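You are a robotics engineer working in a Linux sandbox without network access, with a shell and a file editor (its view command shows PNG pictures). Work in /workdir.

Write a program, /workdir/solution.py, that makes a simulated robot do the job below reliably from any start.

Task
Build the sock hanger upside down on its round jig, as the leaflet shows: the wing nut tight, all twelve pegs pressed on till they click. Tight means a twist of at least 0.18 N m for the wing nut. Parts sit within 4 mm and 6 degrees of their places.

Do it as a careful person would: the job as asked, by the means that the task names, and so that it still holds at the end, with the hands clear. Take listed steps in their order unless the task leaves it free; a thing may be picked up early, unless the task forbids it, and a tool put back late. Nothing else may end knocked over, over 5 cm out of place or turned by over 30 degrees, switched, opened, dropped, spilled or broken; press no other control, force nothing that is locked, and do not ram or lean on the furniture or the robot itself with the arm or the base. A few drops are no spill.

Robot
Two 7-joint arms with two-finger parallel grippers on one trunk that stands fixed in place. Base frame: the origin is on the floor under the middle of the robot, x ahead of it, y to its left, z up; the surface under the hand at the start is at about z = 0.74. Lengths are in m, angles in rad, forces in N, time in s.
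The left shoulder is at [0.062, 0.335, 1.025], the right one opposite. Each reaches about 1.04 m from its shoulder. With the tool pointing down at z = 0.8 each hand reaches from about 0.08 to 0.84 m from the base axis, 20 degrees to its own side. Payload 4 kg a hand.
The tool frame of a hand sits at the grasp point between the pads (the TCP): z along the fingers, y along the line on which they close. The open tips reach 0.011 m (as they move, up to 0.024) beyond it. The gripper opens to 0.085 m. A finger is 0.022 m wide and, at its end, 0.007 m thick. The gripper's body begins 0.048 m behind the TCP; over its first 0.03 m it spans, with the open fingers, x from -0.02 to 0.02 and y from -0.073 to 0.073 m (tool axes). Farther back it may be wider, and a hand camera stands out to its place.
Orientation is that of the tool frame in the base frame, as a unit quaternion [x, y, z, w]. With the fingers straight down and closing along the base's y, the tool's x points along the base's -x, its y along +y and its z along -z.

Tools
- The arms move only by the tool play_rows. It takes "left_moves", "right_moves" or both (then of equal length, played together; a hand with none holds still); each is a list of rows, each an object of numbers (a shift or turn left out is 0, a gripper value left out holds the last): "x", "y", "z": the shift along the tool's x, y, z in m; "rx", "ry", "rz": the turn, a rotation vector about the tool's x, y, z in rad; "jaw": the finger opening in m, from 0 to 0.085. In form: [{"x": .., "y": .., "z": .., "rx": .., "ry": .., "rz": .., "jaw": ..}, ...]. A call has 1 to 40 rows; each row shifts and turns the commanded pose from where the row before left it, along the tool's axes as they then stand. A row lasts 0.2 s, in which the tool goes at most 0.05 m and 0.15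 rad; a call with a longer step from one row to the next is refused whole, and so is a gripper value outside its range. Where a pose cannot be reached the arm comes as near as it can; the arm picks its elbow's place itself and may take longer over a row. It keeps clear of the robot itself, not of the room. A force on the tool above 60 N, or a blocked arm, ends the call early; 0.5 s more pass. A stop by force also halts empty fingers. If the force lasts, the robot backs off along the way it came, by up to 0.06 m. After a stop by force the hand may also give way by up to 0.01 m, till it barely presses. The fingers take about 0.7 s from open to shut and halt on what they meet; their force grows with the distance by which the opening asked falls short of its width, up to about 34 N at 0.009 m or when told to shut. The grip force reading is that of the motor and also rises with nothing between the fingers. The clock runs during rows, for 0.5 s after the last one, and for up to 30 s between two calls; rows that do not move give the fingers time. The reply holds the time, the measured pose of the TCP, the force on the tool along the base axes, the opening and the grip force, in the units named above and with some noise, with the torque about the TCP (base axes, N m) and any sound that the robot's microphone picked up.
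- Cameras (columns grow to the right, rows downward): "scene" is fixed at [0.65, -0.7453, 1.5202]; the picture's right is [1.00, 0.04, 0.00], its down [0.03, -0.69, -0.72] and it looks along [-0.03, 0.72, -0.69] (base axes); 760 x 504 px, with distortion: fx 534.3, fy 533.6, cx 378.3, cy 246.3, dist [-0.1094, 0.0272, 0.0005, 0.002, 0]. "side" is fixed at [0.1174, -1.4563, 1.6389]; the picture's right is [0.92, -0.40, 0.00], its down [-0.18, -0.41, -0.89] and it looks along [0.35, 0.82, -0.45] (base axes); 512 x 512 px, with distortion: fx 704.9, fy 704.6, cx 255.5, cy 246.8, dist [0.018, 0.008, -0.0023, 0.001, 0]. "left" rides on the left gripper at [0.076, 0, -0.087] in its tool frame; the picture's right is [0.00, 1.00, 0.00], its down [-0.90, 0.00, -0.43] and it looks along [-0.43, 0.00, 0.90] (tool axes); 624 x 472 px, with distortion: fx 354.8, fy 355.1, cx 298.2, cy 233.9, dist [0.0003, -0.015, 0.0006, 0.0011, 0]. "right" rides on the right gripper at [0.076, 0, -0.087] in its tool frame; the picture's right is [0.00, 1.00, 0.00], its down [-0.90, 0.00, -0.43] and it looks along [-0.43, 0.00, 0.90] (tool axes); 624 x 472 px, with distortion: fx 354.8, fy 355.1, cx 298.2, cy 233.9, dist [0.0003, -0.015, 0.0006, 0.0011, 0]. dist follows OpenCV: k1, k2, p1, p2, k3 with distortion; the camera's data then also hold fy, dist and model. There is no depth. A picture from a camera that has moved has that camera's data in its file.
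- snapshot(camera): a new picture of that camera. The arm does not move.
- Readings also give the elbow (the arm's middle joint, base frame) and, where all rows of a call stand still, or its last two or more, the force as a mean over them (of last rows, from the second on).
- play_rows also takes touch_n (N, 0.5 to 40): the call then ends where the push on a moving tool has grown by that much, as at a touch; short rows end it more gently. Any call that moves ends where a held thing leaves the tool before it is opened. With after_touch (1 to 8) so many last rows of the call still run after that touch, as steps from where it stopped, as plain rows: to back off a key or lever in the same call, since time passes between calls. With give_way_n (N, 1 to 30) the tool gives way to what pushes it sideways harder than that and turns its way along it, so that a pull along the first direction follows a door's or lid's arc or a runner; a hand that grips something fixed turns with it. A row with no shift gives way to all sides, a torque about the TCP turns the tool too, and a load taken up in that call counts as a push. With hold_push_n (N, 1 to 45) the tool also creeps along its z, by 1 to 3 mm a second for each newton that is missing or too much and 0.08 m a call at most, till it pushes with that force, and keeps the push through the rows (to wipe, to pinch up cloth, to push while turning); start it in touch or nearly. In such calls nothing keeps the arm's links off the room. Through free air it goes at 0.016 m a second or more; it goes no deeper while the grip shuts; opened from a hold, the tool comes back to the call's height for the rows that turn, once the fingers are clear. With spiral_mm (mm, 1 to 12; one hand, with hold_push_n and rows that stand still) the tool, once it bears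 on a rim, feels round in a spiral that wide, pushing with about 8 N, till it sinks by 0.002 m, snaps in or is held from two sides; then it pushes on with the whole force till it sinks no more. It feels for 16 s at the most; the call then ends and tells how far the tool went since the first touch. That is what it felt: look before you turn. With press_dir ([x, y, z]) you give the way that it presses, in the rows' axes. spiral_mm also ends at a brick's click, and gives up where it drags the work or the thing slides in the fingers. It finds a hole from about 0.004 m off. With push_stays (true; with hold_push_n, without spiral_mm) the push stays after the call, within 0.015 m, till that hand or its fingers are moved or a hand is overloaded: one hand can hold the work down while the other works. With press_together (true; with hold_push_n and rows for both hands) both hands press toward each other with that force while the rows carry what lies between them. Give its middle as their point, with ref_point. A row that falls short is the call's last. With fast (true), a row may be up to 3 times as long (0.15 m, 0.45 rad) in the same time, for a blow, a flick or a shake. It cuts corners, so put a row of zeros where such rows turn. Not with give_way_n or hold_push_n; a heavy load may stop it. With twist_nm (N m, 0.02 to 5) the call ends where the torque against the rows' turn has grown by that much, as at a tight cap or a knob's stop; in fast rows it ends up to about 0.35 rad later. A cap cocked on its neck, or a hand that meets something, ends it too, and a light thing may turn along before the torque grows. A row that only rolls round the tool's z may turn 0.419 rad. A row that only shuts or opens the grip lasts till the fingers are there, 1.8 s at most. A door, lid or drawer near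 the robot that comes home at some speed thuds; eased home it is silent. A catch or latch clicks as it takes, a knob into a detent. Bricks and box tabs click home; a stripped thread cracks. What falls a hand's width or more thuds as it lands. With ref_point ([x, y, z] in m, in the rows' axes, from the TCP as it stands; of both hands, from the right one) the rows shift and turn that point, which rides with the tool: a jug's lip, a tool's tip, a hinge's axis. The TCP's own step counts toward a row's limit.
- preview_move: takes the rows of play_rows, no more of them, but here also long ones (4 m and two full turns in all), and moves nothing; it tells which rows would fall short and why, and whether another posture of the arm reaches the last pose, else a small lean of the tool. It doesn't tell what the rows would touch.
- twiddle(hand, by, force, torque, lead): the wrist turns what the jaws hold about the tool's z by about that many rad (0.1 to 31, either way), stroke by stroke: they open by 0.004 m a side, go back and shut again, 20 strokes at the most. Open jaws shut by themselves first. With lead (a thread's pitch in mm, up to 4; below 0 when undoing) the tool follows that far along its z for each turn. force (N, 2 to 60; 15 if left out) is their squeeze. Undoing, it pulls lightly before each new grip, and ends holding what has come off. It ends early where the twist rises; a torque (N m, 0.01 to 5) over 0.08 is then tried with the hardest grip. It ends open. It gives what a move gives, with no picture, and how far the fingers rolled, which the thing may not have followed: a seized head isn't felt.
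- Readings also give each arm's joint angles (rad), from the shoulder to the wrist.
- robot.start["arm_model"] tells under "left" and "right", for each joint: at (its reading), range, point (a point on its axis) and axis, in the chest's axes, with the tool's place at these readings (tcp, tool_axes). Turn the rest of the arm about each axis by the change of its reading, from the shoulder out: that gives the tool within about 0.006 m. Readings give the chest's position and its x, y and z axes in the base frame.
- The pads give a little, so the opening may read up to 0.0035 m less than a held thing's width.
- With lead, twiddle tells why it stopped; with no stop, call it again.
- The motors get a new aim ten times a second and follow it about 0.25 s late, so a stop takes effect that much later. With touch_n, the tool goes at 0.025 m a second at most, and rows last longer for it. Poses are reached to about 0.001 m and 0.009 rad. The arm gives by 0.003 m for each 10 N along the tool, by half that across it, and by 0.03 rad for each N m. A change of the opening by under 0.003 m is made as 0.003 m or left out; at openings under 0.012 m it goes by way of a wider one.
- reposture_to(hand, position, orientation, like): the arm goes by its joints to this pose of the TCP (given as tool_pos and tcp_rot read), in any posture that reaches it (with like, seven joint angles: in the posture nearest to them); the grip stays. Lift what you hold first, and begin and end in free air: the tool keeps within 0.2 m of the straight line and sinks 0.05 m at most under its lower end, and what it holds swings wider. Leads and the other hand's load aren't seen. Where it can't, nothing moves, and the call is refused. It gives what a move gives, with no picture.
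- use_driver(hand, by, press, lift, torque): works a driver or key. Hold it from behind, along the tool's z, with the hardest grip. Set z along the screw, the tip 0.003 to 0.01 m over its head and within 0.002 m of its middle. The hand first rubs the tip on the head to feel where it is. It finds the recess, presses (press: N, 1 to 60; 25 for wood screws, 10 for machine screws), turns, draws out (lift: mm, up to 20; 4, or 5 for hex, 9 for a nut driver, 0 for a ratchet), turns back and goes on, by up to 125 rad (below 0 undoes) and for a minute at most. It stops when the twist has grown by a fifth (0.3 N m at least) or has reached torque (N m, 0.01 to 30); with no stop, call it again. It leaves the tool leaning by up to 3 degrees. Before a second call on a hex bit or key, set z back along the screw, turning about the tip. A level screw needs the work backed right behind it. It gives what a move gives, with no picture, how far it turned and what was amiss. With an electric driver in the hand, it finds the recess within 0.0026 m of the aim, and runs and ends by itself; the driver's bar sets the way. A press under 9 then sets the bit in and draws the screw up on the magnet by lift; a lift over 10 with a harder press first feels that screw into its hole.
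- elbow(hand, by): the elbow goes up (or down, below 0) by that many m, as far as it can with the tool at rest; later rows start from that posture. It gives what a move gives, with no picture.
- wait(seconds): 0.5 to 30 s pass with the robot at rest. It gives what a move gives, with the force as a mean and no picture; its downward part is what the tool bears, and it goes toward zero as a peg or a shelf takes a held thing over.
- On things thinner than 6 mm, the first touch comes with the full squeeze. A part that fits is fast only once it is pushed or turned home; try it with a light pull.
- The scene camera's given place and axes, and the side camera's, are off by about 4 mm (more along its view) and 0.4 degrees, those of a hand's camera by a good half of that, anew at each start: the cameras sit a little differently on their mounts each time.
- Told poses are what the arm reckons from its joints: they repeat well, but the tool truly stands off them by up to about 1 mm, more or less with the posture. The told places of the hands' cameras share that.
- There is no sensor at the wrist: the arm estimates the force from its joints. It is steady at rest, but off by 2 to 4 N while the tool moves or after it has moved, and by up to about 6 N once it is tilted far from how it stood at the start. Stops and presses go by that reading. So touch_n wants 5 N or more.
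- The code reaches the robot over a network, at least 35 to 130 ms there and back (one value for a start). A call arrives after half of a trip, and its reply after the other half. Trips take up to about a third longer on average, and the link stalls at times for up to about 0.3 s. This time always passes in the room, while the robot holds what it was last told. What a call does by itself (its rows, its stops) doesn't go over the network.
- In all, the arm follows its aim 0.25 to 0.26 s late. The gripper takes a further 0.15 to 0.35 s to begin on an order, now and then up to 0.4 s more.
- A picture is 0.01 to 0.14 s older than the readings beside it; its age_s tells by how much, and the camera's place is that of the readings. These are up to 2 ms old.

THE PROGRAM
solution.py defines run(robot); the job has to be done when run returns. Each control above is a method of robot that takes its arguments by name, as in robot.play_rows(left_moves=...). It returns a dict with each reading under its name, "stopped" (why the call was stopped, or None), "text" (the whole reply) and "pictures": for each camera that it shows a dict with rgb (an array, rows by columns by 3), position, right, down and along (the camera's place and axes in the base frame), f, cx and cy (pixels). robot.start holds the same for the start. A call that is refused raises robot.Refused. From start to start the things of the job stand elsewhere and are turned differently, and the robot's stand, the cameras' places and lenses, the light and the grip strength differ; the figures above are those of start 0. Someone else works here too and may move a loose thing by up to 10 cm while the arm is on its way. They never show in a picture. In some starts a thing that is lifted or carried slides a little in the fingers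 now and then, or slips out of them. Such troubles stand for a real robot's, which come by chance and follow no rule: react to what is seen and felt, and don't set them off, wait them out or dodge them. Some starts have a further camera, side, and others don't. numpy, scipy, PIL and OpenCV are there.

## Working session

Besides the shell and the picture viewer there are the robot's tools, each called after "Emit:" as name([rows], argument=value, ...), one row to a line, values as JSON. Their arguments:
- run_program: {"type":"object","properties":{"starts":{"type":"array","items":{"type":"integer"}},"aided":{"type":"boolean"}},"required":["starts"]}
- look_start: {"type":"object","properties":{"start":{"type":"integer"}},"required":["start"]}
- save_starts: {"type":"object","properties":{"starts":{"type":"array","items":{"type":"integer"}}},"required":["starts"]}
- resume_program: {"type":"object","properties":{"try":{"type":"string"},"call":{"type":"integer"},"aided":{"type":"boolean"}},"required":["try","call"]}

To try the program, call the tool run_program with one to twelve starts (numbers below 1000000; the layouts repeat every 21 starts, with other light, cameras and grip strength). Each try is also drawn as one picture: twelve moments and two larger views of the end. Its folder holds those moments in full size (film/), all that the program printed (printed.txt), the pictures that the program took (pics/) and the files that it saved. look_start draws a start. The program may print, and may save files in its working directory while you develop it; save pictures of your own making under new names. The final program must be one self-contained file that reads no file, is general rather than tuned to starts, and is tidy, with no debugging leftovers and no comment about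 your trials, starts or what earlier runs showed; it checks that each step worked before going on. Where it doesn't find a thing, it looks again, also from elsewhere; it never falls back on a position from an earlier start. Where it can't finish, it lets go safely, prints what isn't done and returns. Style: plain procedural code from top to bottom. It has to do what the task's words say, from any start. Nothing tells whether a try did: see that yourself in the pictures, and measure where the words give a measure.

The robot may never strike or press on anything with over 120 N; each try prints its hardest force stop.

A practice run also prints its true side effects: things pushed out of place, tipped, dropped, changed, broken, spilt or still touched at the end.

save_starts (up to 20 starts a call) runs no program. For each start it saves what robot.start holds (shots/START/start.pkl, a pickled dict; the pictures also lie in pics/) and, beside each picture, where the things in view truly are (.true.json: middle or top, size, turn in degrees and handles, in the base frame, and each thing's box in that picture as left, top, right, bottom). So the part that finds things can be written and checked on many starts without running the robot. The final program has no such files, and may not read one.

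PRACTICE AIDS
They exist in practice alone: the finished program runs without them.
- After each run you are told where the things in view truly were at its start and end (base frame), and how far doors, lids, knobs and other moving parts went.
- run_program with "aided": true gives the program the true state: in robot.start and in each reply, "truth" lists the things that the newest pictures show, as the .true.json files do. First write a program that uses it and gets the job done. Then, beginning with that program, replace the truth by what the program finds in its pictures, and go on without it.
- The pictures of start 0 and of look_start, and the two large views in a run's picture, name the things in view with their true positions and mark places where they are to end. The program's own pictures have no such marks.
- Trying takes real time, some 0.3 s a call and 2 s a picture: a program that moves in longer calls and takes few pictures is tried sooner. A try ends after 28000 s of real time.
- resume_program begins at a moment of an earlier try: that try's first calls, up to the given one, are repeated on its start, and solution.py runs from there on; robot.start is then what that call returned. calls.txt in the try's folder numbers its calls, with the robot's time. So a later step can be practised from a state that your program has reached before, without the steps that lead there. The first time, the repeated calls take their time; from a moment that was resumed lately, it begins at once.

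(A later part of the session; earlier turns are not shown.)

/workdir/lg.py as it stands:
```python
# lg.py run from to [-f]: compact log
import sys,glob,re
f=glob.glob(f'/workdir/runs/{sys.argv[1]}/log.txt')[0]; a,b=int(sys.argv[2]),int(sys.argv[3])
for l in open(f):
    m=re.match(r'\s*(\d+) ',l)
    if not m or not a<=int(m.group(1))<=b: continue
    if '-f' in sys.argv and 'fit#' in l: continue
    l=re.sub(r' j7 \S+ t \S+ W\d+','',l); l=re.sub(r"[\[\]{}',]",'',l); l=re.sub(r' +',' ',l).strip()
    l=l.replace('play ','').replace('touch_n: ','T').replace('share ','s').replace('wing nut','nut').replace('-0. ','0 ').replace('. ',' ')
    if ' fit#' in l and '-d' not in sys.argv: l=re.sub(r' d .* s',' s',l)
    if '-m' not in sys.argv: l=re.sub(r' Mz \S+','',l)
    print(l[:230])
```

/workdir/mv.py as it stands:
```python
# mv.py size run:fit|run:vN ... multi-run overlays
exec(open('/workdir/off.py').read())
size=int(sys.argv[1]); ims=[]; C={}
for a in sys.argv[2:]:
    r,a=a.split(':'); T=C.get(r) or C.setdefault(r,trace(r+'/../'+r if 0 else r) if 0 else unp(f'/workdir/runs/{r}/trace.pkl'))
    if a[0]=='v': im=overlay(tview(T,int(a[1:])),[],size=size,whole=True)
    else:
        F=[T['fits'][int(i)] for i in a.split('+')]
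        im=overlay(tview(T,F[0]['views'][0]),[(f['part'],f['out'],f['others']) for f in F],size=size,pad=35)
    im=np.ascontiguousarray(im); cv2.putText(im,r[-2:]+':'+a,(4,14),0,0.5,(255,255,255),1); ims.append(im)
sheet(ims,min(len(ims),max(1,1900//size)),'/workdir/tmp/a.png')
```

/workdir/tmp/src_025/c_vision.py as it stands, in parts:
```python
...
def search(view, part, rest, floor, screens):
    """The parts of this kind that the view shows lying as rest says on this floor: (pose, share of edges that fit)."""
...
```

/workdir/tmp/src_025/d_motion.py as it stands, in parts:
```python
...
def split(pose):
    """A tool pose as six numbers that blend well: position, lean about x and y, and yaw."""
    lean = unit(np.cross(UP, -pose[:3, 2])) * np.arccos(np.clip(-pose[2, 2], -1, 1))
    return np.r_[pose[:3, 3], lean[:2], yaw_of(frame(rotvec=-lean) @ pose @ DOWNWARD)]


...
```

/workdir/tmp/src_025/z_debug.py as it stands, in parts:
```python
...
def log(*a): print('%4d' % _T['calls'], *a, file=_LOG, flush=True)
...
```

View /workdir/runs/025_start15/film.png

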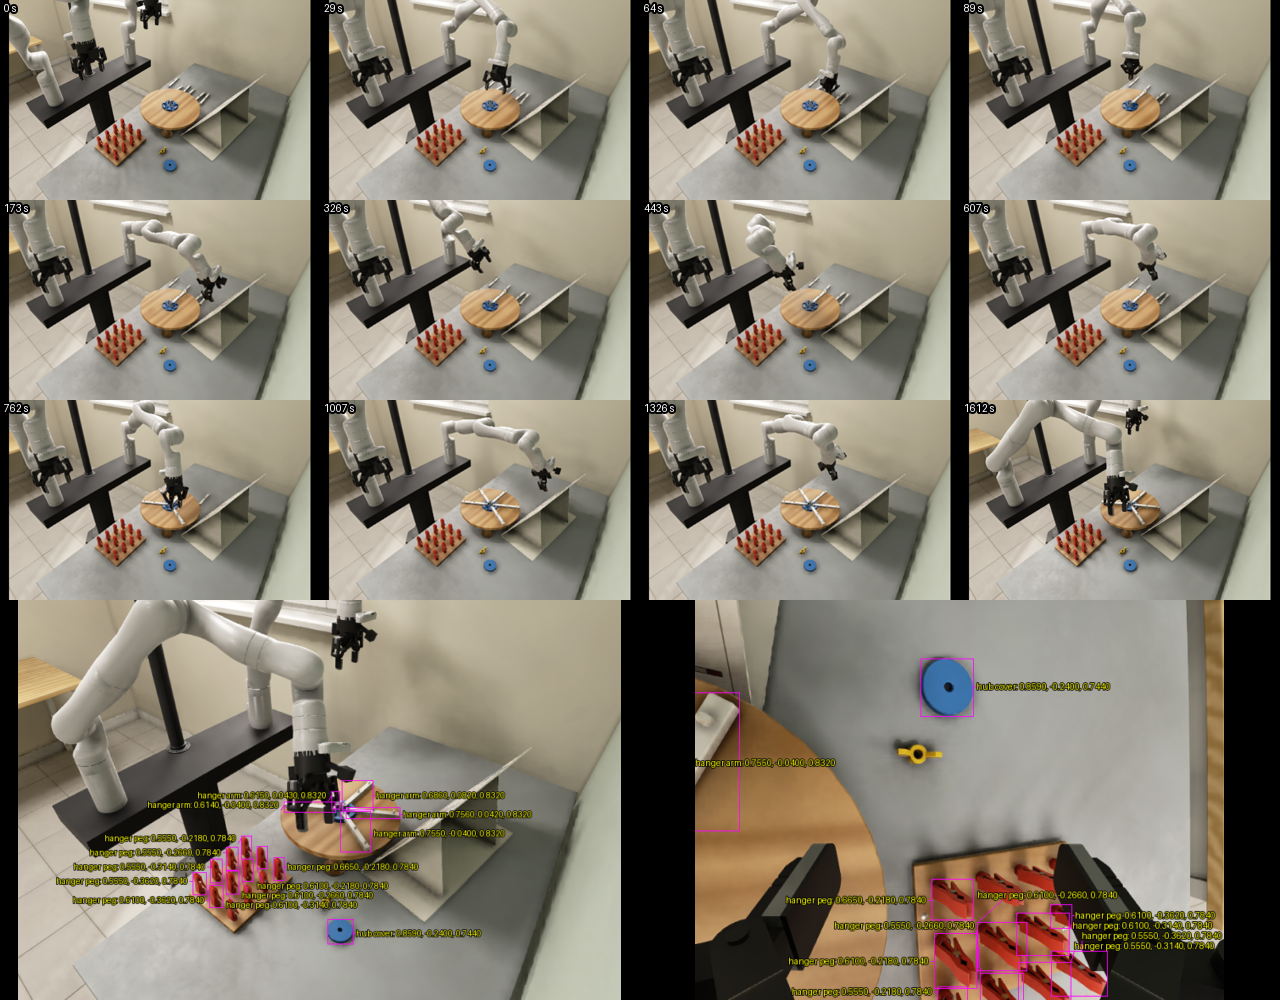

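```bash
cd /workdir && cat > tmp/t30.py <<'EOF'
import glob,re
for f in sorted(glob.glob('/workdir/runs/0[12]*/log.txt')):
    L=open(f).read().split('\n'); grip=None; part=''; n=0
    for i,l in enumerate(L):
        if '> pick_up' in l: part=l.split('pick_up')[1].split()[1]; n+=1; grip=None
        m=re.match(r'\s*(\d+)\s+play (\w) (\d+) \[(.*?)\].* w (\S+) .* t (\S+)',l)
        if m and m.group(3)=='1' and grip is None: grip=(float(m.group(6)),m.group(4).split()[:3])
        if m and 'left the tool' in l and not any('DROP' in x for x in L[i-2:i+3]):
            nxt=next((x for x in L[i:] if ' loose ' in x),'')
            it=re.findall(r"\(('.*?)\)",nxt)
            N=lambda s:[float(x) for x in re.findall(r'-?\d+\.?\d*',s)]
            odd=[re.sub("[',]",'',k) for k in it if not (k.startswith("'p',") and 748<=N(k)[2]<=753 and abs(abs(N(k)[3])-90)<8)]
            print(f.split('/')[-2],'call',m.group(1),'pick#',n,part,'from',*grip[1],'dt %.1f'%(float(m.group(6))-grip[0]),'at',*m.group(4).split()[:3],re.search(r'row \d+',l).group(0),'of',m.group(3),'->',odd[-1:] )
EOF
python tmp/t30.py
```

```text
014_start0 call 292 pick# 0  from 685.4 1.1 869.1 dt 75.2 at 685.5 2. 869. row 6 of 9 -> []
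020_start10 call 24 pick# 0  from 515.2 264.9 768.4 dt 9.6 at 731.9 -17.4 898. row 33 of 37 -> []
020_start4 call 23 pick# 0  from 538.5 279.1 768.5 dt 2.5 at 539. 279.6 893.9 row 9 of 9 -> ['a 792 243 72 1.0']
020_start4 call 84 pick# 0  from 538.5 279.1 768.5 dt 102.7 at 703.7 179.6 893. row 5 of 11 -> ['a 792 243 72 1.0']
020_start5 call 75 pick# 0  from 524.7 287.4 767.5 dt 80.8 at 686.1 233.5 900.4 row 5 of 30 -> ['a 704 209 110 1.0']
023_start10 call 113 pick# 6 arm from 810.6 205.7 778.5 dt 1.7 at 810.7 205.6 867.5 row 6 of 9 -> ['a 810 201 741 90 0.67']
023_start5 call 390 pick# 15 peg from 555.8 -270.5 820.3 dt 2.2 at 555.4 -270.3 977.9 row 10 of 11 -> []
024_start1 call 166 pick# 9 wing from 875.5 -325.3 765.3 dt 6.8 at 748.3 -397. 895.2 row 20 of 26 -> ['w/87 820 -541 741 -96 0.86']
024_start1 call 582 pick# 36 wing from 756.9 -302.8 772.8 dt 2.1 at 756.5 -303.6 898.4 row 8 of 9 -> ['w 713 -266 741 69 0.83']
024_start1 call 991 pick# 49 peg from 641.2 -493.2 763.6 dt 6.5 at 715.2 -372. 976.6 row 17 of 27 -> ['p/90 734 -316 741 -178 0.81']
024_start8 call 131 pick# 7 arm from 853. 166.6 779. dt 5.1 at 726.6 327.5 793.2 row 11 of 12 -> ['a 718 318 741 83 1.0']
024_start8 call 486 pick# 18 peg from 665.7 -316.9 820.2 dt 2.2 at 665. -317.5 935.5 row 8 of 11 -> ['p/91 652 -203 754 71 0.7']
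025_start1 call 415 pick# 14 peg from 555.5 -213.4 820.3 dt 4.4 at 644.8 -135.8 979.1 row 7 of 15 -> []
025_start15 call 46 pick# 2 arm from 574.7 204.5 767.6 dt 4.2 at 587. 140.9 894.9 row 6 of 22 -> ['a 766 255 740 91 0.96']
025_start21 call 504 pick# 24 peg from 610.8 -305.6 818.3 dt 5.3 at 732.1 -146.3 977. row 10 of 17 -> ['p/91 660 -169 741 -125 0.59']
025_start21 call 545 pick# 26 peg from 666.3 -353.4 818.5 dt 5.6 at 671.5 -197.7 978.6 row 12 of 36 -> ['p/94 746 -184 741 -132 0.79']
025_start21 call 656 pick# 32 peg from 732.7 -369.6 765.9 dt 1.6 at 731.7 -370.2 848.6 row 6 of 11 -> ['p/91 714 -347 741 157 0.64']
025_start21 call 712 pick# 35 peg from 726.3 -315.9 809.9 dt 4.9 at 663.1 -219.8 981.2 row 9 of 22 -> ['p/91 558 -234 751 -77 0.77']
025_start35 call 28 pick# 1 arm from 683.6 239.2 768.1 dt 3.9 at 684.8 137. 892.9 row 5 of 9 -> ['a 948 -23 741 -92 0.88']
025_start8 call 365 pick# 15 peg from 555.7 -268.7 820.3 dt 5.2 at 593.8 -89.8 978.8 row 9 of 14 -> ['p/95 646 -234 751 -76 0.75']
025_start8 call 512 pick# 22 peg from 652.4 -260.2 776.1 dt 2.6 at 652.9 -259.2 936.7 row 11 of 11 -> ['p/90 616 -230 751 100 0.8']
```

```bash
cd /workdir && python ev.py 025_start1 105 135; python ev.py 025_start1 405 450; python ev.py 025_start1 640 800; echo; python ev.py 025_start8 355 400;  python ev.py 025_start8 500 587
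```

```text
#51 v36 (705 10 824|30 -0 -0) s0.77; 
106 pick_up #52 v37 (778 188 740|89 -0 -0) s0.95; jaw13.3(777 264 768|-106 -30 0) 
113 put_down jaw29.9(724 335 767|-106 -30 -0) 
117 pick_up #53 v38 (727 260 741|87 -0 0) s0.08; LOSS 
131 loose 1: a 721 321 741 74 0.92 
131 pick_up #54 v45 (704 262 741|74 0 -0) s0.90;
jaw28.1(690 77 903|-93 -25 0) #144 v99 (690 84 834|-93 0 -0) s0.89; 
407 pick_up #145 v100 (555 -219 751|91 -0 -0) s0.66; jaw12.0(556 -213 820|91 -25 -0) 
414 press_on STOP(645 -136 979)left thud LOSS jaw28.1(645 -136 979|117 -22 0)
jaw28.1(794 -64 902|147 -33 -1) #180 v174 (802 -69 834|148 -0 0) s0.87; 
646 pick_up #181 v175 (610 -363 751|90 -0 0) s0.51; jaw12.0(610 -360 820|91 -15 -0) 
653 press_on jaw28.1(566 78 905|148 -16 -1) #184 v178 (570 75 834|148 2 0) s0.88; 
669 pick_up #185 v179 (555 -364 751|90 -0 0) s0.80; jaw12.0(555 -360 820|90 -15 0) 
676 press_on jaw28.1(680 -137 904|-92 -15 0) #188 v182 (680 -133 834|-92 1 0) s0.99; LOSS 
766 loose 0:  
766 change_hands LOSS

jaw27.5(679 -88 902|-94 -15 0) #142 v93 (680 -84 834|-94 0 0) s0.99; 
357 pick_up #143 v94 (555 -266 751|-90 -0 0) s0.95; jaw12.4(556 -269 820|-89 -15 -0) 
364 press_on STOP(594 -90 979)left thud LOSS jaw28.1(594 -89 979|-140 -13 0) 
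379 loose 7: p/95 646 -234 751 -76 0.75 
379 pick_up #144 v101 (665 -313 751|-89 0 0) s0.72; jaw12.1(666 -317 820|-89 -15 0) 
386 press_on jaw27.5(606 -39 903|-155 -15 0) #147 v104 (610 -38 834|-154 0 0) s0.99; 
398 pick_up #148 v105 (610 -314 751|-90 0 0) s0.95;
jaw27.5(679 -138 903|-93 -15 0) #171 v128 (680 -135 834|-93 0 0) s1.00; 
505 pick_up #172 v129 (637 -202 763|-76 -85 -180) s0.43; jaw12.1(652 -260 776|-75 -45 0) STOP(653 -259 937)left thud LOSS jaw30.1(653 -259 937|-76 -45 -1) 
520 loose 1: p/90 616 -230 751 100 0.8 
520 pick_up #173 v133 (581 -236 758|100 0 91) s0.83; jaw17.6(629 -230 777|-4 -0 0) 
527 put_down jaw17.3(742 -304 782|86 -0 0) jaw31.7(743 -304 765|85 -0 -0) LOSS 
538 loose 1: p/91 742 -323 741 176 0.74 
538 pick_up #174 v137 (739 -358 747|176 -0 91) s0.79; jaw18.0(743 -310 766|85 -0 0) 
545 put_down jaw30.4(739 -306 765|116 -0 0) LOSS 
555 loose 1: p/91 745 -318 741 -154 0.7 
555 pick_up #175 v141 (760 -349 747|-154 -0 91) s0.81; jaw17.6(734 -297 767|116 -35 -0) 
562 put_down jaw30.1(723 -339 796|86 56 0) 
566 pick_up #176 v142 (725 -318 741|177 -0 0) s0.70; jaw12.4(721 -318 809|177 -15 0) 
573 press_on jaw27.5(562 -64 903|-153 -14 0) #180 v146 (566 -62 834|-152 0 0) s0.99;
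```

```bash
cd /workdir && cat > tmp/t31.py <<'EOF'
import glob,re,sys,numpy as np
np.set_printoptions(precision=1,suppress=True,linewidth=200)
for f in sorted(glob.glob(f'/workdir/runs/{sys.argv[1]}*/log.txt')):
    L=open(f).read().split('\n'); cur=None; out=[]; home=None
    for l in L:
        if re.match(r'\s*\d+ hub \[',l) and home is None: home=np.array(l.split('[')[1].split(']')[0].split(),float)[[0,1,3]]
        if ' hub v' in l: cur=np.array(l.split('[')[1].split(']')[0].split(),float)
        if cur is not None and ('> fill' in l or '> straighten' in l): 
            d=cur-home; d[2]=(d[2]+30)%60-30; out.append(d)
    if cur is None: continue
    d=cur-home; d[2]=(d[2]+30)%60-30
    print(f.split('/')[-2],home,*out,d)
EOF
python tmp/t31.py 025; python lg.py 025_start35 24 48 | head -60
```

```text
025_start1 [685.1  -0.2  30. ] [ 1.1  0.  -0.7] [ 0.1  0.4 -0.9] [ 0.   0.4 -2.7] [-0.2 -0.9 -3.8] [ 0.8  2.  -3.3] [-1.1  2.3 -0.8]
025_start10 [686.6  -0.2  30. ] [-1.  -0.2  1.6] [0.8 1.  1.2] [ 0.4 -1.4 -4.1] [0.  0.1 1.5] [-0.3  2.  -0.5] [ 0.6  0.8 -0.4]
025_start15 [683.9   0.4  30.1] [-0.1 -0.5 -0.4]
025_start18 [685.5   0.1  30. ] [-0.2  1.1  0. ] [ 0.5  0.6 -0.3] [-0.2  0.  -2.8] [ 0.7  0.  -2.7] [ 0.1 -1.9 -0.2] [-0.7  0.2  0.1]
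025_start21 [685.4   0.1  30. ] [1.2 0.3 0.8] [1.1 0.7 0.6] [-0.1  0.8 -3.1] [-0.1  0.6 -3.1] [-0.2  2.1 -0.5] [-0.6  1.6 -0.1]
025_start28 [684.9  -0.6  30.2] [ 0.2 -1.7  0.2] [-0.3 -0.6 -0.3] [-0.3 -2.4 -3.1] [-0.2 -2.3 -4. ] [ 0.3 -0.5 -3.5] [ 1.   0.8 -0.2]
025_start30 [685.   -0.3  30. ] [-0.9 -1.2  0.9] [-0.4  0.1  0.4] [-0.2  1.4 -4.6] [-0.4  1.2  2.5] [0.8 1.9 1.3] [0.9 2.1 0.2]
025_start32 [684.8   0.2  29.9] [ 0.9 -1.  -0.5] [ 0.9  0.6 -0.4] [-0.4 -0.3 -3.4] [-0.3  0.3 -4.3] [ 1.1  1.6 -3. ] [ 0.2  2.5 -1.2]
025_start33 [684.1   0.1  30. ] [ 1.  -0.9  0.4] [-0.1 -0.7  1.2] [ 0.7 -1.3 -4.4] [-0.5 -0.3 -4.3] [-0.4 -1.  -2.5] [ 0.5 -0.2 -1.9]
025_start34 [684.2  -0.1  30. ] [-0.3 -0.6  0. ] [ 0.1 -0.4 -0.4] [ 0.4 -1.1 -3.7] [ 0.2 -1.4 -4.4] [ 0.6 -1.2 -3.5] [ 1.3 -0.6 -0.8]
025_start35 [685.3   0.2  30.1] [-0.7 -1.   0.6] [ 0.5 -0.6  0.3] [-0.1 -1.5 -3.4] [0.3 0.4 3. ] [1.6 0.8 1.3] [-0.1  1.9 -0.5]
025_start8 [685.    0.4  30.2] [-0.1 -0.9 -0.9] [-0.3 -0.1 -0.9] [ 0.  -2.1 -4.9] [ 0.  -1.7 -4.3] [ 0.  -1.1 -3.2] [ 0.9  1.  -1.4]
24 l 3 683 239 771.8 95.7 -5 -0.3 F -0.1 -0.2 -0.6 w 31.8 T14
25 l 3 683.6 239.2 768.1 95.9 -5.1 0.3 F -0.9 -1.2 0.9 w 31.8
26 l 1 683.6 239.2 768.1 95.9 -5.1 0.3 F -0.9 -1.1 1.0 w 12.9
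27 l 9 683 239.3 893.8 95.4 -5.2 0.1 F -1.1 -0.7 -1.8 w 12.9
27 > line_up left arm
28 l 9 684.8 137 892.9 92.2 -4.6 0 F 0.4 -0.4 -0.8 w 0.0 stopped in row 5 (left hand): the held thing left the tool; the commanded pose is now the measured one
28 > note_loss
28 > let_go left
29 l 1 685 136.7 893 92.1 -4.9 0 F -0.3 -0.9 -0.8 w 31.8
30 l 3 684.8 139.7 923.2 92.1 -4.9 0 F -0.7 -1.0 0.1 w 31.8
30 lined False
30 > fetch left
30 > hunt left arm
30 loose (a 743 254 741 107 0.97) (a 609 319 741 71 0.97) (a 541 322 741 88 0.99) (a 582 168 741 101 0.94) (a 959 235 741 88 0.93) (a 862 147 741 59 0.88) (a 948 -23 741 -92 0.88)
30 > pick_up left arm
31 l 9 745.1 246.9 817.8 107.5 -5 0 F -1.4 0.4 -0.2 w 31.8
32 fit#1 v10 arm 759.5 196.4 740.8 107.2 0 0 s0.71
33 l 3 744.8 246.8 802.9 107 -5 0 F 0.0 -0.9 -2.3 w 31.8
34 l 3 745.5 242.9 772 107 -5 0 F -0.3 -0.3 0.7 w 31.8 T14
35 l 3 744.5 243.4 767.4 107.5 -5 0 F -1.0 -0.7 0.5 w 31.8
36 l 1 744.6 243.4 767.5 107.5 -5 0 F -0.9 -0.8 0.4 w 12.9
37 l 9 745 241.5 893.6 107 -5 0 F 0.0 -0.4 -1.9 w 12.9
37 > line_up left arm
38 l 9 685.2 70.9 891.8 90.3 -5.2 -0.1 F -1.6 -0.5 -0.8 w 12.9
39 fit#2 v11 arm held 684.4 20.6 866.1 90.4 0.4 -0.2 s0.86
39 hub v11 684.4 -0.2 30 s 9
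40 l 5 685.3 71 865.5 89.8 -4.5 0.1 F 0.9 -1.1 -0.1 w 12.9
41 fit#3 v12 arm held 684.3 21.7 839 89.8 -0.3 0.1 s0.96
41 hub v12 684.6 -0.1 30.1 s 9
42 l 4 685.7 69.6 864.5 90.1 -4.8 0.2 F -0.1 -0.6 -0.9 w 12.9
43 fit#4 v13 arm held 684.8 20.4 838.2 90.1 -0.1 0.2 s0.96
43 hub v13 684.5 -0.2 30 s 8
43 lined True 0.5 14.7 0.2
44 l 3 686 70.9 849.5 90.1 -5 -0.2 F -0.6 0.3 2.7 w 12.9 T14
45 fit#5 v14 arm held 685.1 21.3 823.4 90.1 0 -0.3 s1.00
45 hub v14 684.6 -0.2 29.7 s 9
45 > let_go left
46 l 1 685.5 70 848.3 90.1 -5 -0.2 F -0.3 -1.5 0.1 w 31.8
47 l 3 685.6 72.8 879 90.1 -5 -0.2 F 0.0 -1.4 -0.6 w 31.8
47 > is_in_place left arm
48 hub v15 684.5 0 29.8 s 9
48 fit#6 v15 arm 684.9 21.2 823.5 90.1 0.7 -0.1 s0.97
48 in place True
48 > fetch left
48 > pick_up left arm
```

```bash
cd /workdir && python lg.py 025_start10 456 506 | grep -v "^4[789]. r 3" | cut -c1-150 | head -70
```

```text
456 fit#151 v113 peg 666.3 -314.1 751.2 -89.9 0.1 0.1 s0.87
457 r 3 665.8 -341.5 848.8 -89.7 -32 -0.1 F 0.5 0.2 -0.9 w 27.6
458 r 3 666.2 -323.1 823.1 -90.3 -31.9 0 F 0.6 -1.7 -1.1 w 27.6 T14
459 r 3 667 -322.5 818.9 -89.5 -32.4 0.7 F 0.9 -0.9 -1.5 w 27.6
460 r 1 667 -322.5 818.9 -89.5 -32.4 0.7 F 1.0 -0.9 -1.5 w 12.1
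461 r 11 666.1 -321.6 978.4 -89.8 -31.9 0 F 1.6 0.0 -2.1 w 12.1
461 > press_on right peg
461 > line_up right peg
462 r 16 799.5 63.8 978.6 -151.8 -32.1 -0.1 F 1.0 -1.2 -0.4 w 12.1
463 fit#152 v114 peg held 807.4 67.9 910.9 -151.7 0.5 -0.2 s0.91
463 hub v114 686.3 1.7 29.2 -1.4 -1.4 -1.6 0.5 0.3 0 s 00800000
464 r 8 799.4 62.5 915.2 -152.2 -31.5 0 F 1.7 -1.1 -0.8 w 12.1
465 fit#153 v115 peg held 806.7 66.3 847.5 -152.1 0.1 -0.1 s0.87
465 hub v115 685.9 1.5 29.2 -1.4 -1.3 -1.6 0.5 0.3 0 s 00800000
465 lined True 0.2 13.3 0.2
466 r 6 799.8 62.5 912 -152.2 -32 -0.1 F -1.7 -2.9 9.5 w 12.1
467 r 4 800 62.5 911.2 -152.2 -32.1 -0.1 F -2.1 -3.3 12.6 w 12.1
468 r 4 800.5 62.6 910.8 -152.2 -32.1 -0.1 F -3.8 -4.3 16.3 w 12.1
469 r 4 800.2 62.1 910.9 -152.2 -32.4 0 F 1.3 -1.2 1.7 w 12.1
469 pressed 1 8.6 1 8.5
470 r 4 799.4 62.2 912.2 -152.2 -31.2 0.1 F 1.8 -1.5 -2.1 w 12.1
471 r 5 799.9 62.3 911.1 -152.2 -31.3 0.1 F -0.9 -3.4 6.7 w 12.1
472 r 4 799.7 62.2 911 -152.2 -31.7 0.1 F -0.9 -3.3 10.5 w 12.1
473 r 4 799.9 62.4 911 -152.2 -31.8 0.1 F -2.5 -4.1 14.7 w 12.1
474 r 4 799.2 62.1 911.3 -152.2 -31.7 0.1 F 1.2 -1.8 -1.1 w 12.1
474 pressed 0.9 8.9 0.3 8.6
475 r 4 801 62.6 913.5 -152.4 -31.3 -0.1 F 0.4 -0.8 -2.6 w 12.1
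476 r 5 801.1 62.8 910.9 -152.2 -31.7 0.1 F -2.9 -3.3 4.7 w 12.1
477 r 4 801.1 62.8 910.9 -152.2 -31.7 0.1 F -4.2 -4.1 8.1 w 12.1
478 r 4 801.6 63.1 910.7 -152.2 -32 0 F -4.6 -4.4 12.0 w 12.1
479 r 4 801.7 63.2 911.3 -151.7 -31.8 0.1 F 0.1 -2.2 -2.7 w 12.1
479 pressed 2 8.9 0.6 8.3
480 r 4 801.5 62.9 913.7 -152.2 -31.7 0.2 F 1.5 -2.3 -3.3 w 12.1
481 r 5 801.3 62.2 910.7 -152.1 -32.1 0.3 F -1.0 -3.5 4.4 w 12.1
482 r 4 801.4 62.2 910.6 -152.1 -32.3 0.2 F -2.4 -3.7 8.7 w 12.1
483 r 4 801.4 62.3 910.6 -152.1 -32.5 0.2 F -3.7 -4.7 12.5 w 12.1
484 r 4 801.4 61.5 910.6 -152.2 -32.4 0.1 F 1.2 -1.5 -0.6 w 12.1
484 pressed 2.3 8.3 1 8.3
485 r 4 799.6 63.5 913.2 -152 -31.8 0.3 F 1.7 -0.7 -2.4 w 12.1
486 r 5 799.9 64.2 910.6 -152.3 -32 0.1 F -0.3 -0.9 5.8 w 12.1
487 r 4 800 64.3 910.6 -152.3 -32.1 0.2 F -1.9 -1.8 10.1 w 12.1
488 r 4 800.3 64.6 910.5 -152.1 -32.4 0.3 F -2.6 -2.7 13.9 w 12.1
489 r 4 800.3 64.6 910.9 -152.3 -32.1 -0.1 F 1.5 -0.3 0.1 w 12.1
489 pressed 2.5 8.6 0.7 8.2
490 r 4 799.2 62.2 914.3 -152.1 -31.9 0.3 F 3.0 -0.7 -2.9 w 12.1
491 r 5 799.2 62.2 910.7 -152 -32.2 0.5 F 1.3 -2.7 5.7 w 12.1
492 r 4 799.3 62.1 910.7 -152 -32.3 0.4 F -0.7 -2.7 10.3 w 12.1
493 r 4 799.4 62.3 910.6 -152 -32.4 0.4 F -2.0 -3.3 14.4 w 12.1
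494 r 4 799.2 62.2 910.8 -152 -32.2 0.5 F 2.9 0.5 0.2 w 12.1
494 pressed 0.5 8.5 0.9 8.3
495 r 4 801.9 63.8 914.4 -151.7 -30.9 0.1 F -0.5 -1.6 -2.6 w 12.1
496 r 5 801.9 63.8 910.8 -151.7 -31.2 0.2 F -2.8 -3.5 5.9 w 12.1
497 r 4 802.1 63.8 910.8 -151.7 -31.3 0.2 F -4.3 -4.4 10.2 w 12.1
498 r 4 802.3 63.9 910.6 -151.7 -31.7 0.2 F -3.9 -4.6 14.3 w 12.1
499 r 4 801.9 63.5 910.7 -151.8 -32.1 0 F 0.7 -2.3 1.6 w 12.1
499 pressed 2.6 8.4 0.8 8.2
500 r 4 800.9 63.1 911 -152.2 -31.4 0.1 F 1.6 -0.5 -1.3 w 12.1
501 r 5 800.9 63.1 910.5 -152.2 -31.7 0.1 F -1.2 -1.7 5.7 w 12.1
502 r 4 800.7 62.9 910.5 -152.2 -31.8 0 F -2.0 -1.8 9.0 w 12.1
503 r 4 800.6 62.9 910.5 -152.2 -32.2 0.1 F -2.5 -2.4 13.1 w 12.1
504 r 4 800.9 63.1 910.2 -152.2 -32.2 0.1 F -3.9 -3.2 16.6 w 12.1
505 r 4 802.6 63.9 909.2 -152.3 -32.5 0 F -2.9 -3.1 19.3 w 12.1
506 r 4 802.8 64 905.9 -152.2 -33 0.2 F -1.6 -2.9 20.4 w 12.1 heard: snap
```

```bash
cd /workdir && python ev.py 025_start35 12 170; python mv.py 620 025_start35:v6 025_start35:v7 025_start35:v8 025_start35:v9 025_start35:v10 025_start35:v11; grep -n "scan v" runs/025_start35/log.txt | head -4
```

```text
20 loose 8: a 743 254 741 107 0.97 | a 609 319 741 71 0.97 | a 541 322 741 88 0.99 | a 582 168 741 101 0.94 | a 959 235 741 88 0.93 | a 862 147 741 59 0.88 | a 683 251 741 96 0.9 | a 948 -23 741 -92 0.88 
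20 loose 8: a 743 254 741 107 0.97 | a 609 319 741 71 0.97 | a 541 322 741 88 0.99 | a 582 168 741 101 0.94 | a 959 235 741 88 0.93 | a 862 147 741 59 0.88 | a 683 251 741 96 0.9 | a 948 -23 741 -92 0.88 
20 pick_up #0 v9 (688 191 741|96 0 -0) s0.70; jaw12.9(684 239 768|96 -5 0) STOP(685 137 893)left LOSS jaw31.8(685 137 893|92 -5 0) 
30 loose 7: a 743 254 741 107 0.97 | a 609 319 741 71 0.97 | a 541 322 741 88 0.99 | a 582 168 741 101 0.94 | a 959 235 741 88 0.93 | a 862 147 741 59 0.88 | a 948 -23 741 -92 0.88 
30 pick_up #1 v10 (760 196 741|107 0 -0) s0.71; jaw12.9(745 243 768|108 -5 0) jaw31.8(686 70 848|90 -5 -0) #6 v15 (685 21 824|90 1 -0) s0.97; 
48 pick_up #7 v16 (588 262 741|71 0 0) s0.86; jaw13.3(603 305 769|71 15 0) jaw31.8(742 -32 850|-30 15 0) #12 v21 (703 -11 824|-30 0 -0) s0.93; 
66 pick_up #13 v22 (539 262 741|88 0 0) s0.83; jaw12.9(541 308 769|88 15 -0) jaw31.8(743 34 850|30 15 -0) #29 v26 (703 10 824|30 0 -0) s0.94; 
82 pick_up #30 v27 (593 108 741|101 -0 0) s0.99; jaw12.9(584 156 768|101 -5 -0) jaw31.8(627 -33 850|-150 -4 0) #41 v32 (667 -10 824|-150 1 -0) s0.94; 
100 pick_up #42 v33 (830 95 741|59 -0 -0) s0.94; jaw5.6(857 161 777|118 -45 -0) 
107 put_down jaw18.9(720 333 777|119 -45 0) 
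111 pick_up #43 v34 (694 268 741|59 -0 -0) s0.49; jaw13.3(718 307 768|59 15 0) jaw31.8(686 -62 848|-90 17 0) #75 v42 (685 -22 824|-90 1 -0) s0.76; 
135 pick_up #76 v43 (958 174 741|88 0 -0) s0.21; LOSS 
137 loose 1: a 948 -23 741 -92 0.88 LOSS 
149 loose 1: a 675 189 741 -170 0.79 
149 pick_up #77 v50 (735 200 741|-170 0 -0) s0.94; jaw5.3(667 193 779|145 -30 0) 
156 put_down jaw17.8(717 324 778|145 -30 -0) 
160 pick_up #78 v51 (782 326 741|-170 0 -0) s0.66; jaw12.9(734 317 768|-170 -5 -0)
15:  16   scan v5 arm False missing 1 W37
18:  20   scan v7 arm False missing -2 W50
267: 143   scan v44 arm True missing 0 W368
271: 149   scan v47 arm True missing 0 W444
```

View /workdir/tmp/a.png

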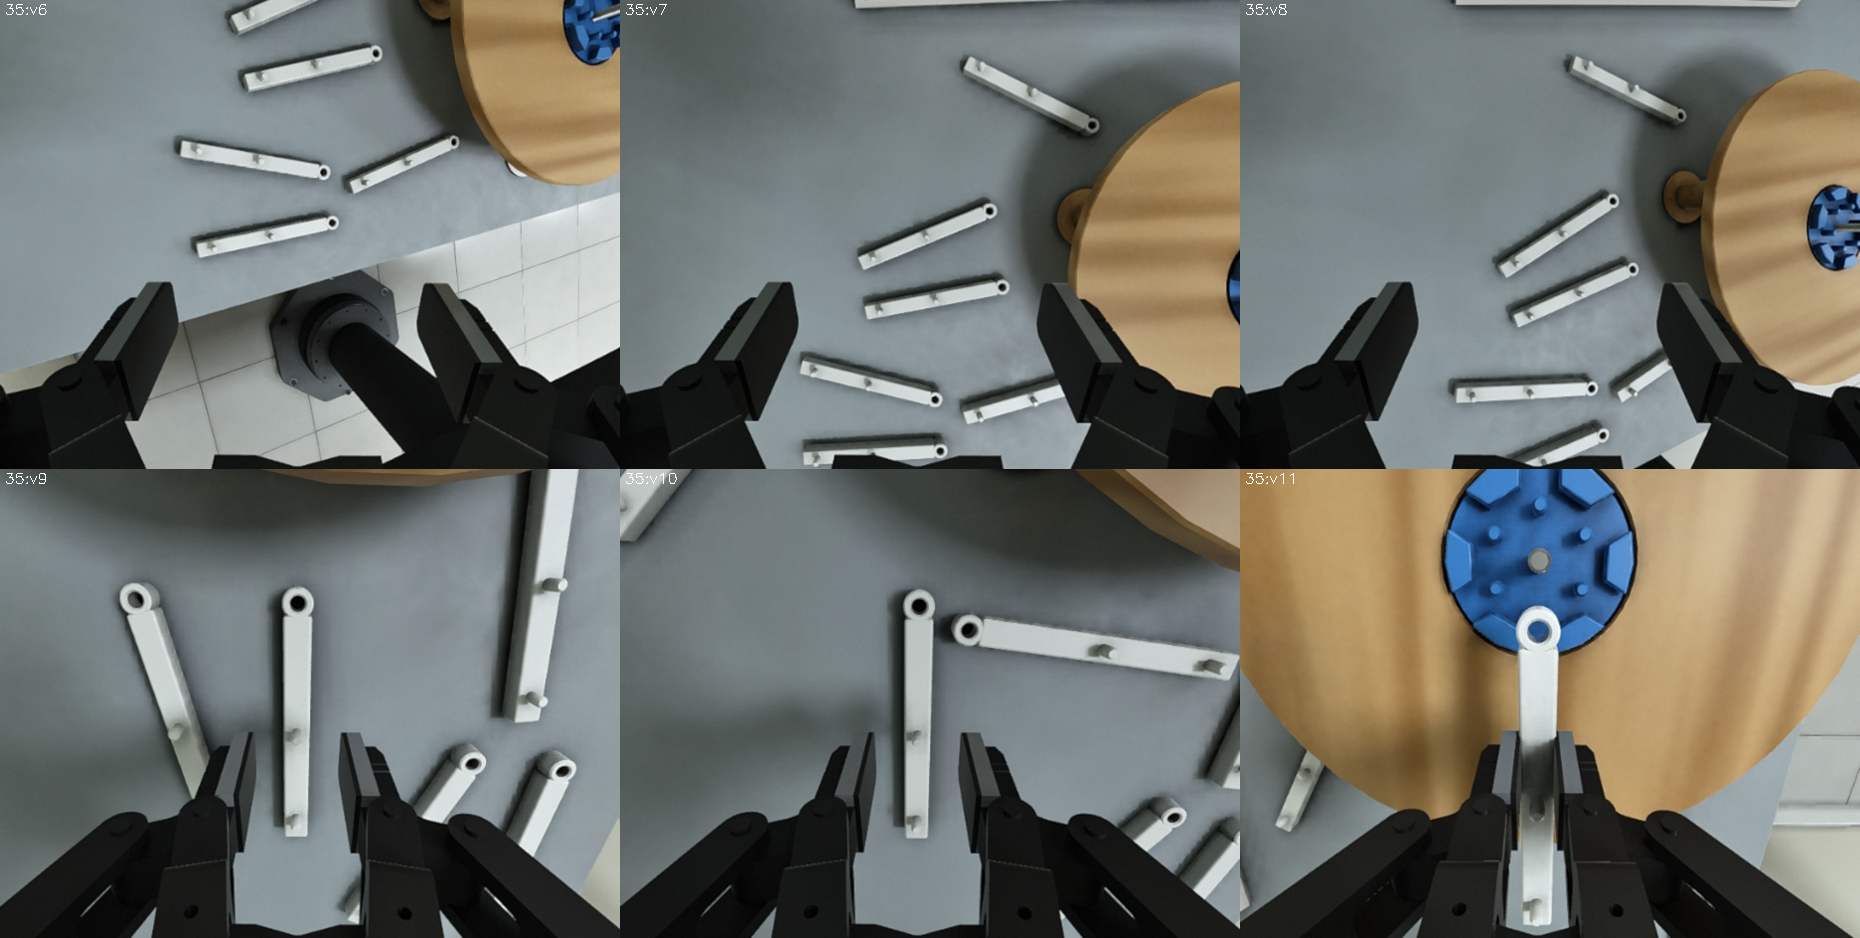

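```bash
cd /workdir && python lg.py 025_start28 526 580 -d | grep -v " hub v" | cut -c1-170 | head -75; python lg.py 025_start35 598 616 -d | grep -v " hub v" | cut -c1-170 | head -40
```

```text
526 fit#144 v128 peg 689.6 136.2 834 -91.7 0.5 0.1 d -0.2 -0.5 0 0.1 -0.1 0.5 s0.91
526 in place True
526 > fetch right
526 > pick_up right peg
527 r 36 555.4 -280.8 861.1 90.3 -31.9 0.2 F 0.7 0.1 0.7 w 27.6
528 fit#145 v129 peg 555.1 -314.9 751 90.4 0 0 d -0.2 0.1 0 0.2 0 0 s0.97
529 r 3 555 -287.9 848.3 90.1 -31.8 -0.4 F 0.6 0.4 -0.3 w 27.6
530 r 3 555.5 -305.2 823.2 90.8 -32 0.2 F 1.0 -0.1 0.7 w 27.6 T14
531 r 3 555.2 -307.5 819.1 90.3 -31.8 -0.3 F 1.1 0.6 0.1 w 27.6
532 r 1 555.2 -307.4 819.1 90.3 -31.8 -0.3 F 1.0 0.6 0.0 w 12.0
533 r 11 554.7 -306 977.9 90.4 -32.2 -0.1 F 1.2 0.1 -0.7 w 12.0
533 > press_on right peg
533 > line_up right peg
534 r 15 794.8 -69 977 148.2 -32 0.2 F 0.8 1.5 -0.3 w 12.0
535 fit#146 v130 peg held 800.2 -74 909.1 148.1 0.1 0.4 d -0.7 0.1 -0.3 -0.1 0.2 -0.1 s0.94
536 r 8 795.4 -68.7 915.3 147.7 -31.8 -0.5 F -0.7 0.1 0.1 w 12.0
537 fit#147 v131 peg held 801.1 -72.6 847.1 148 0.1 -0.2 d 0.1 0 -0.1 0 0.1 0 s0.59
537 fit#148 v131 peg held 801.9 -72.9 832.5 148 1 -0.2 d -7.8 0 12.3 0 1.1 0 s0.61
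537 fit#149 v131 peg held 802.7 -73.2 834.5 148 1.5 -0.3 d -6.4 -0.1 10.8 0 1.6 0.1 s0.48
537 fit#150 v131 peg held 810.3 -78.3 848.6 148 9.2 -0.2 d 2.1 -0.1 0.1 -0.1 21.3 0 s0.82
537 fit#151 v131 peg held 799.4 -71.3 839.2 148 -6.5 -0.3 d -0.7 0 9.3 0 5.5 0 s0.77
537 fit#152 v131 peg held 811.7 -79.2 853.7 148 10.2 -0.2 d 5.4 0 -3.7 -0.1 -1.7 0 s0.82
537 fit#153 v131 peg held 803.1 -73.6 834.1 148.1 2.2 -0.3 d -6.7 -0.1 11 -0.1 -9.8 0.1 s0.57
537 lined False 10.9 14.6 9.2
537 > give_back right
537 > put_down right peg
538 r 15 739.5 -315.8 824 147.8 -22.6 -0.2 F 0.8 -0.8 -1.2 w 12.0
539 r 3 739.2 -315.8 810.4 147.8 -22.6 -0.2 F -0.7 0.9 3.2 w 12.0 T14
539 > let_go right
540 r 1 739.1 -316.2 808.3 147.8 -22.6 -0.2 F 1.8 1.2 -0.8 w 27.6
541 r 3 729.3 -310.1 836.3 147.8 -22.6 -0.2 F -0.1 0.7 -0.9 w 27.6
541 > fetch right
541 > pick_up right peg
542 r 9 715.5 -302.2 850.2 148.2 -31.8 -0.1 F -0.5 0.1 -0.1 w 27.6
543 fit#154 v132 peg 742.8 -320.8 740.5 147.1 0 0 d -2 -0.9 0 -0.9 0 0 s0.21
543 > note_loss peg
543 > hunt right peg
544 r 16 672.2 -409.3 919.1 -179.3 -22 -24.7 F -1.2 1.3 -0.1 w 85.3
546 r 9 725.5 -320.7 952.7 -179.1 -5.3 -0.6 F -0.6 0.2 -0.7 w 85.3
548 r 9 669.8 -230.3 919.5 -179 -22 25.3 F 0.0 2.6 -0.9 w 85.3
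549 scan v133 peg True missing 0 W1618
549 loose (p 610 -363 751 -91 0.96) (p 555 -363 751 -91 0.86) (p 665 -363 751 90 0.97) (p 735 -314 741 148 0.88)
549 > pick_up right peg
550 r 10 705.9 -295.4 849.7 147.9 -32 0.1 F 0.9 1.5 0.4 w 28.3
551 fit#155 v136 peg 735 -314 740.5 147.2 0 0 d 0 0 0 -0.6 0 0 s0.97
552 r 3 712.8 -298.9 838.4 147 -32 0.1 F 1.4 0.6 0.0 w 28.3
553 r 3 727 -309.1 812.5 147 -32 0.1 F -1.1 -0.2 -0.6 w 28.3 T14
554 r 3 728.6 -309.7 808.7 147.3 -31.7 -0.4 F -2.7 0.7 -1.2 w 28.3
555 r 1 728.7 -309.7 808.9 147.3 -31.7 -0.4 F -2.7 0.6 -1.0 w 12.0
556 r 11 727.8 -309.3 978.4 147 -32.3 -0.2 F -0.6 -0.3 0.5 w 12.0
556 > press_on right peg
556 > line_up right peg
557 r 11 793.7 -68.2 977.4 148.1 -32 -0.1 F -0.9 -1.6 -0.5 w 12.0
558 fit#156 v137 peg held 800 -73.2 909.3 148.2 0.5 0 d -0.3 0 -0.2 0 0.5 0 s0.93
559 r 8 794.7 -68.8 915.5 148.4 -31.6 0.3 F 1.3 -0.1 -0.6 w 12.0
560 fit#157 v138 peg held 800.7 -74 847.6 148.2 0.2 0.4 d 0 0 -0.1 0 0.1 0 s0.61
560 fit#158 v138 peg held 800.7 -74.1 850.1 148.2 0 0.4 d 1.5 0.1 -2.1 -0.1 -0.1 -0.1 s0.59
560 fit#159 v138 peg held 801.3 -74.2 850.5 148.3 0.5 0.3 d 1.8 -0.1 -2.4 0 0.4 0.1 s0.58
560 fit#160 v138 peg held 788.5 -66.4 851.8 148.2 -12.3 0.4 d -0.4 0 -3.8 0 -0.4 0 s0.44
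560 fit#161 v138 peg held 798.9 -72.9 839.7 148.2 -6.4 0.4 d -0.6 0 9.2 0 5.5 0 s0.68
560 fit#162 v138 peg held 811.3 -80.5 853.9 148.3 10.3 0.4 d 5.1 0 -3.3 0 -1.8 0 s0.82
560 fit#163 v138 peg held 800.7 -74 850.1 148.2 0 0.4 d 1.5 0 -2.1 -0.1 -12.1 0 s0.58
560 lined False 13 19.9 10.3
560 > give_back right
560 > put_down right peg
561 r 15 736.3 -314 817.9 148 -21.1 -0.1 F 0.5 0.0 0.6 w 12.0
562 r 3 738 -315.2 810.1 148 -21.1 -0.2 F -3.1 0.7 8.8 w 12.0 T14
562 > let_go right
563 r 1 737.7 -315.2 810.2 148 -21.1 -0.1 F 0.6 -0.3 0.2 w 27.6
564 r 3 728.6 -310.1 831.6 147.8 -21.5 -0.4 F 1.7 0.4 -1.0 w 27.6
564 > fetch right
564 > pick_up right peg
565 r 9 715.7 -301.9 850.5 148.4 -31.9 0.4 F 0.5 -0.8 -2.8 w 27.6
566 fit#164 v139 peg 742.9 -317.7 740.5 147.9 0 0 d -1.7 2.5 0 -0.4 0 0 s0.21
566 > note_loss peg
598 r 28 613.1 -281.9 862 88.8 -31.8 0 F 0.4 -1.0 0.4 w 28.0
599 fit#203 v132 peg 610.6 -314.3 751.5 90.3 0 -0.1 d -0.6 0.2 0 1.5 0 -0.1 s0.91
600 r 3 610.2 -287.1 848.7 90.5 -32.2 0.1 F 1.2 -1.6 -0.5 w 28.0
601 r 3 610.8 -304.7 823.2 90.3 -31.8 0 F 0.8 0.0 -0.7 w 27.6 T14
602 r 3 610.5 -307.1 819.7 90 -31.9 -0.6 F 1.1 1.2 -0.9 w 28.0
603 r 1 610.4 -307.1 819.5 90 -32 -0.5 F 1.2 1.2 -1.0 w 11.9
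604 r 11 611.3 -306 979 90.4 -32.3 0.2 F 1.2 0.8 0.3 w 11.9
604 > press_on right peg
604 > line_up right peg
605 r 16 797.6 -61.9 979.1 150.4 -32.1 -0.3 F 0.8 0.0 -3.0 w 11.9
606 fit#204 v133 peg held 803.6 -65.3 911.1 150.6 0.5 -0.3 d -0.5 0 -0.1 0 0.3 0 s0.93
607 r 8 800 -61.8 915.4 150.8 -31.6 0.3 F 1.2 1.3 -0.7 w 11.9
608 fit#205 v134 peg held 805.8 -65.2 847.5 150.6 0 0.2 d 0 -0.1 -0.1 0 0 0.1 s0.58
608 fit#206 v134 peg held 804.9 -64.9 847.9 150.6 -3.5 0.3 d 2.3 0 1.1 0 -3.5 0 s0.56
608 fit#207 v134 peg held 806.5 -65.9 831.8 150.6 1.2 0.3 d -8.4 0 13.2 0 1.2 0 s0.58
608 fit#208 v134 peg held 805 -64.8 848.3 150.6 -3.6 0.2 d 2.6 -0.1 0.8 0.1 8.4 0.1 s0.57
608 fit#209 v134 peg held 804.6 -64.7 841.2 150.6 -5.7 0.3 d 0.1 0 7.9 0 6.3 0 s0.73
608 fit#210 v134 peg held 815.8 -71.1 850.3 150.7 9.8 0.3 d 2.9 0 -0.7 0 -2.2 0 s0.83
608 fit#211 v134 peg held 806.5 -65.9 831 150.6 1.4 0.3 d -9 0 13.8 0 -10.6 0 s0.79
608 lined False 11.7 15.8 9.8
608 > give_back right
608 > put_down right peg
609 r 15 741.6 -313.6 823.1 150.9 -21.9 0 F 0.6 -0.9 -1.3 w 11.9
610 r 3 741.2 -314.4 810.8 150.9 -22 -0.1 F 0.8 -0.6 7.1 w 11.9 T14
610 > let_go right
611 r 1 740.9 -314.4 810.7 150.9 -21.9 0 F 2.5 -0.9 1.3 w 28.0
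612 r 3 731.1 -309.1 835.4 150.9 -21.9 0 F 3.1 0.7 -0.3 w 28.0
612 > fetch right
612 > pick_up right peg
613 r 10 711.2 -298.4 847.1 150.2 -37.9 -0.2 F 1.4 1.0 -0.9 w 28.0
614 fit#212 v135 peg 748.8 -313.4 741 148.2 0 0 d 2.3 4.3 0 -2.4 0 0 s0.00
614 > note_loss peg
614 > hunt right peg
615 r 10 633.2 -341.7 919.3 141.1 -21.9 -25 F 1.1 -0.6 -0.5 w 85.1
```

```bash
cd /workdir && python mv.py 460 025_start28:146 025_start28:147 025_start28:150 025_start28:v131 025_start35:205 025_start35:210 025_start35:v134 025_start28:v132
```

```text
(no output)
```

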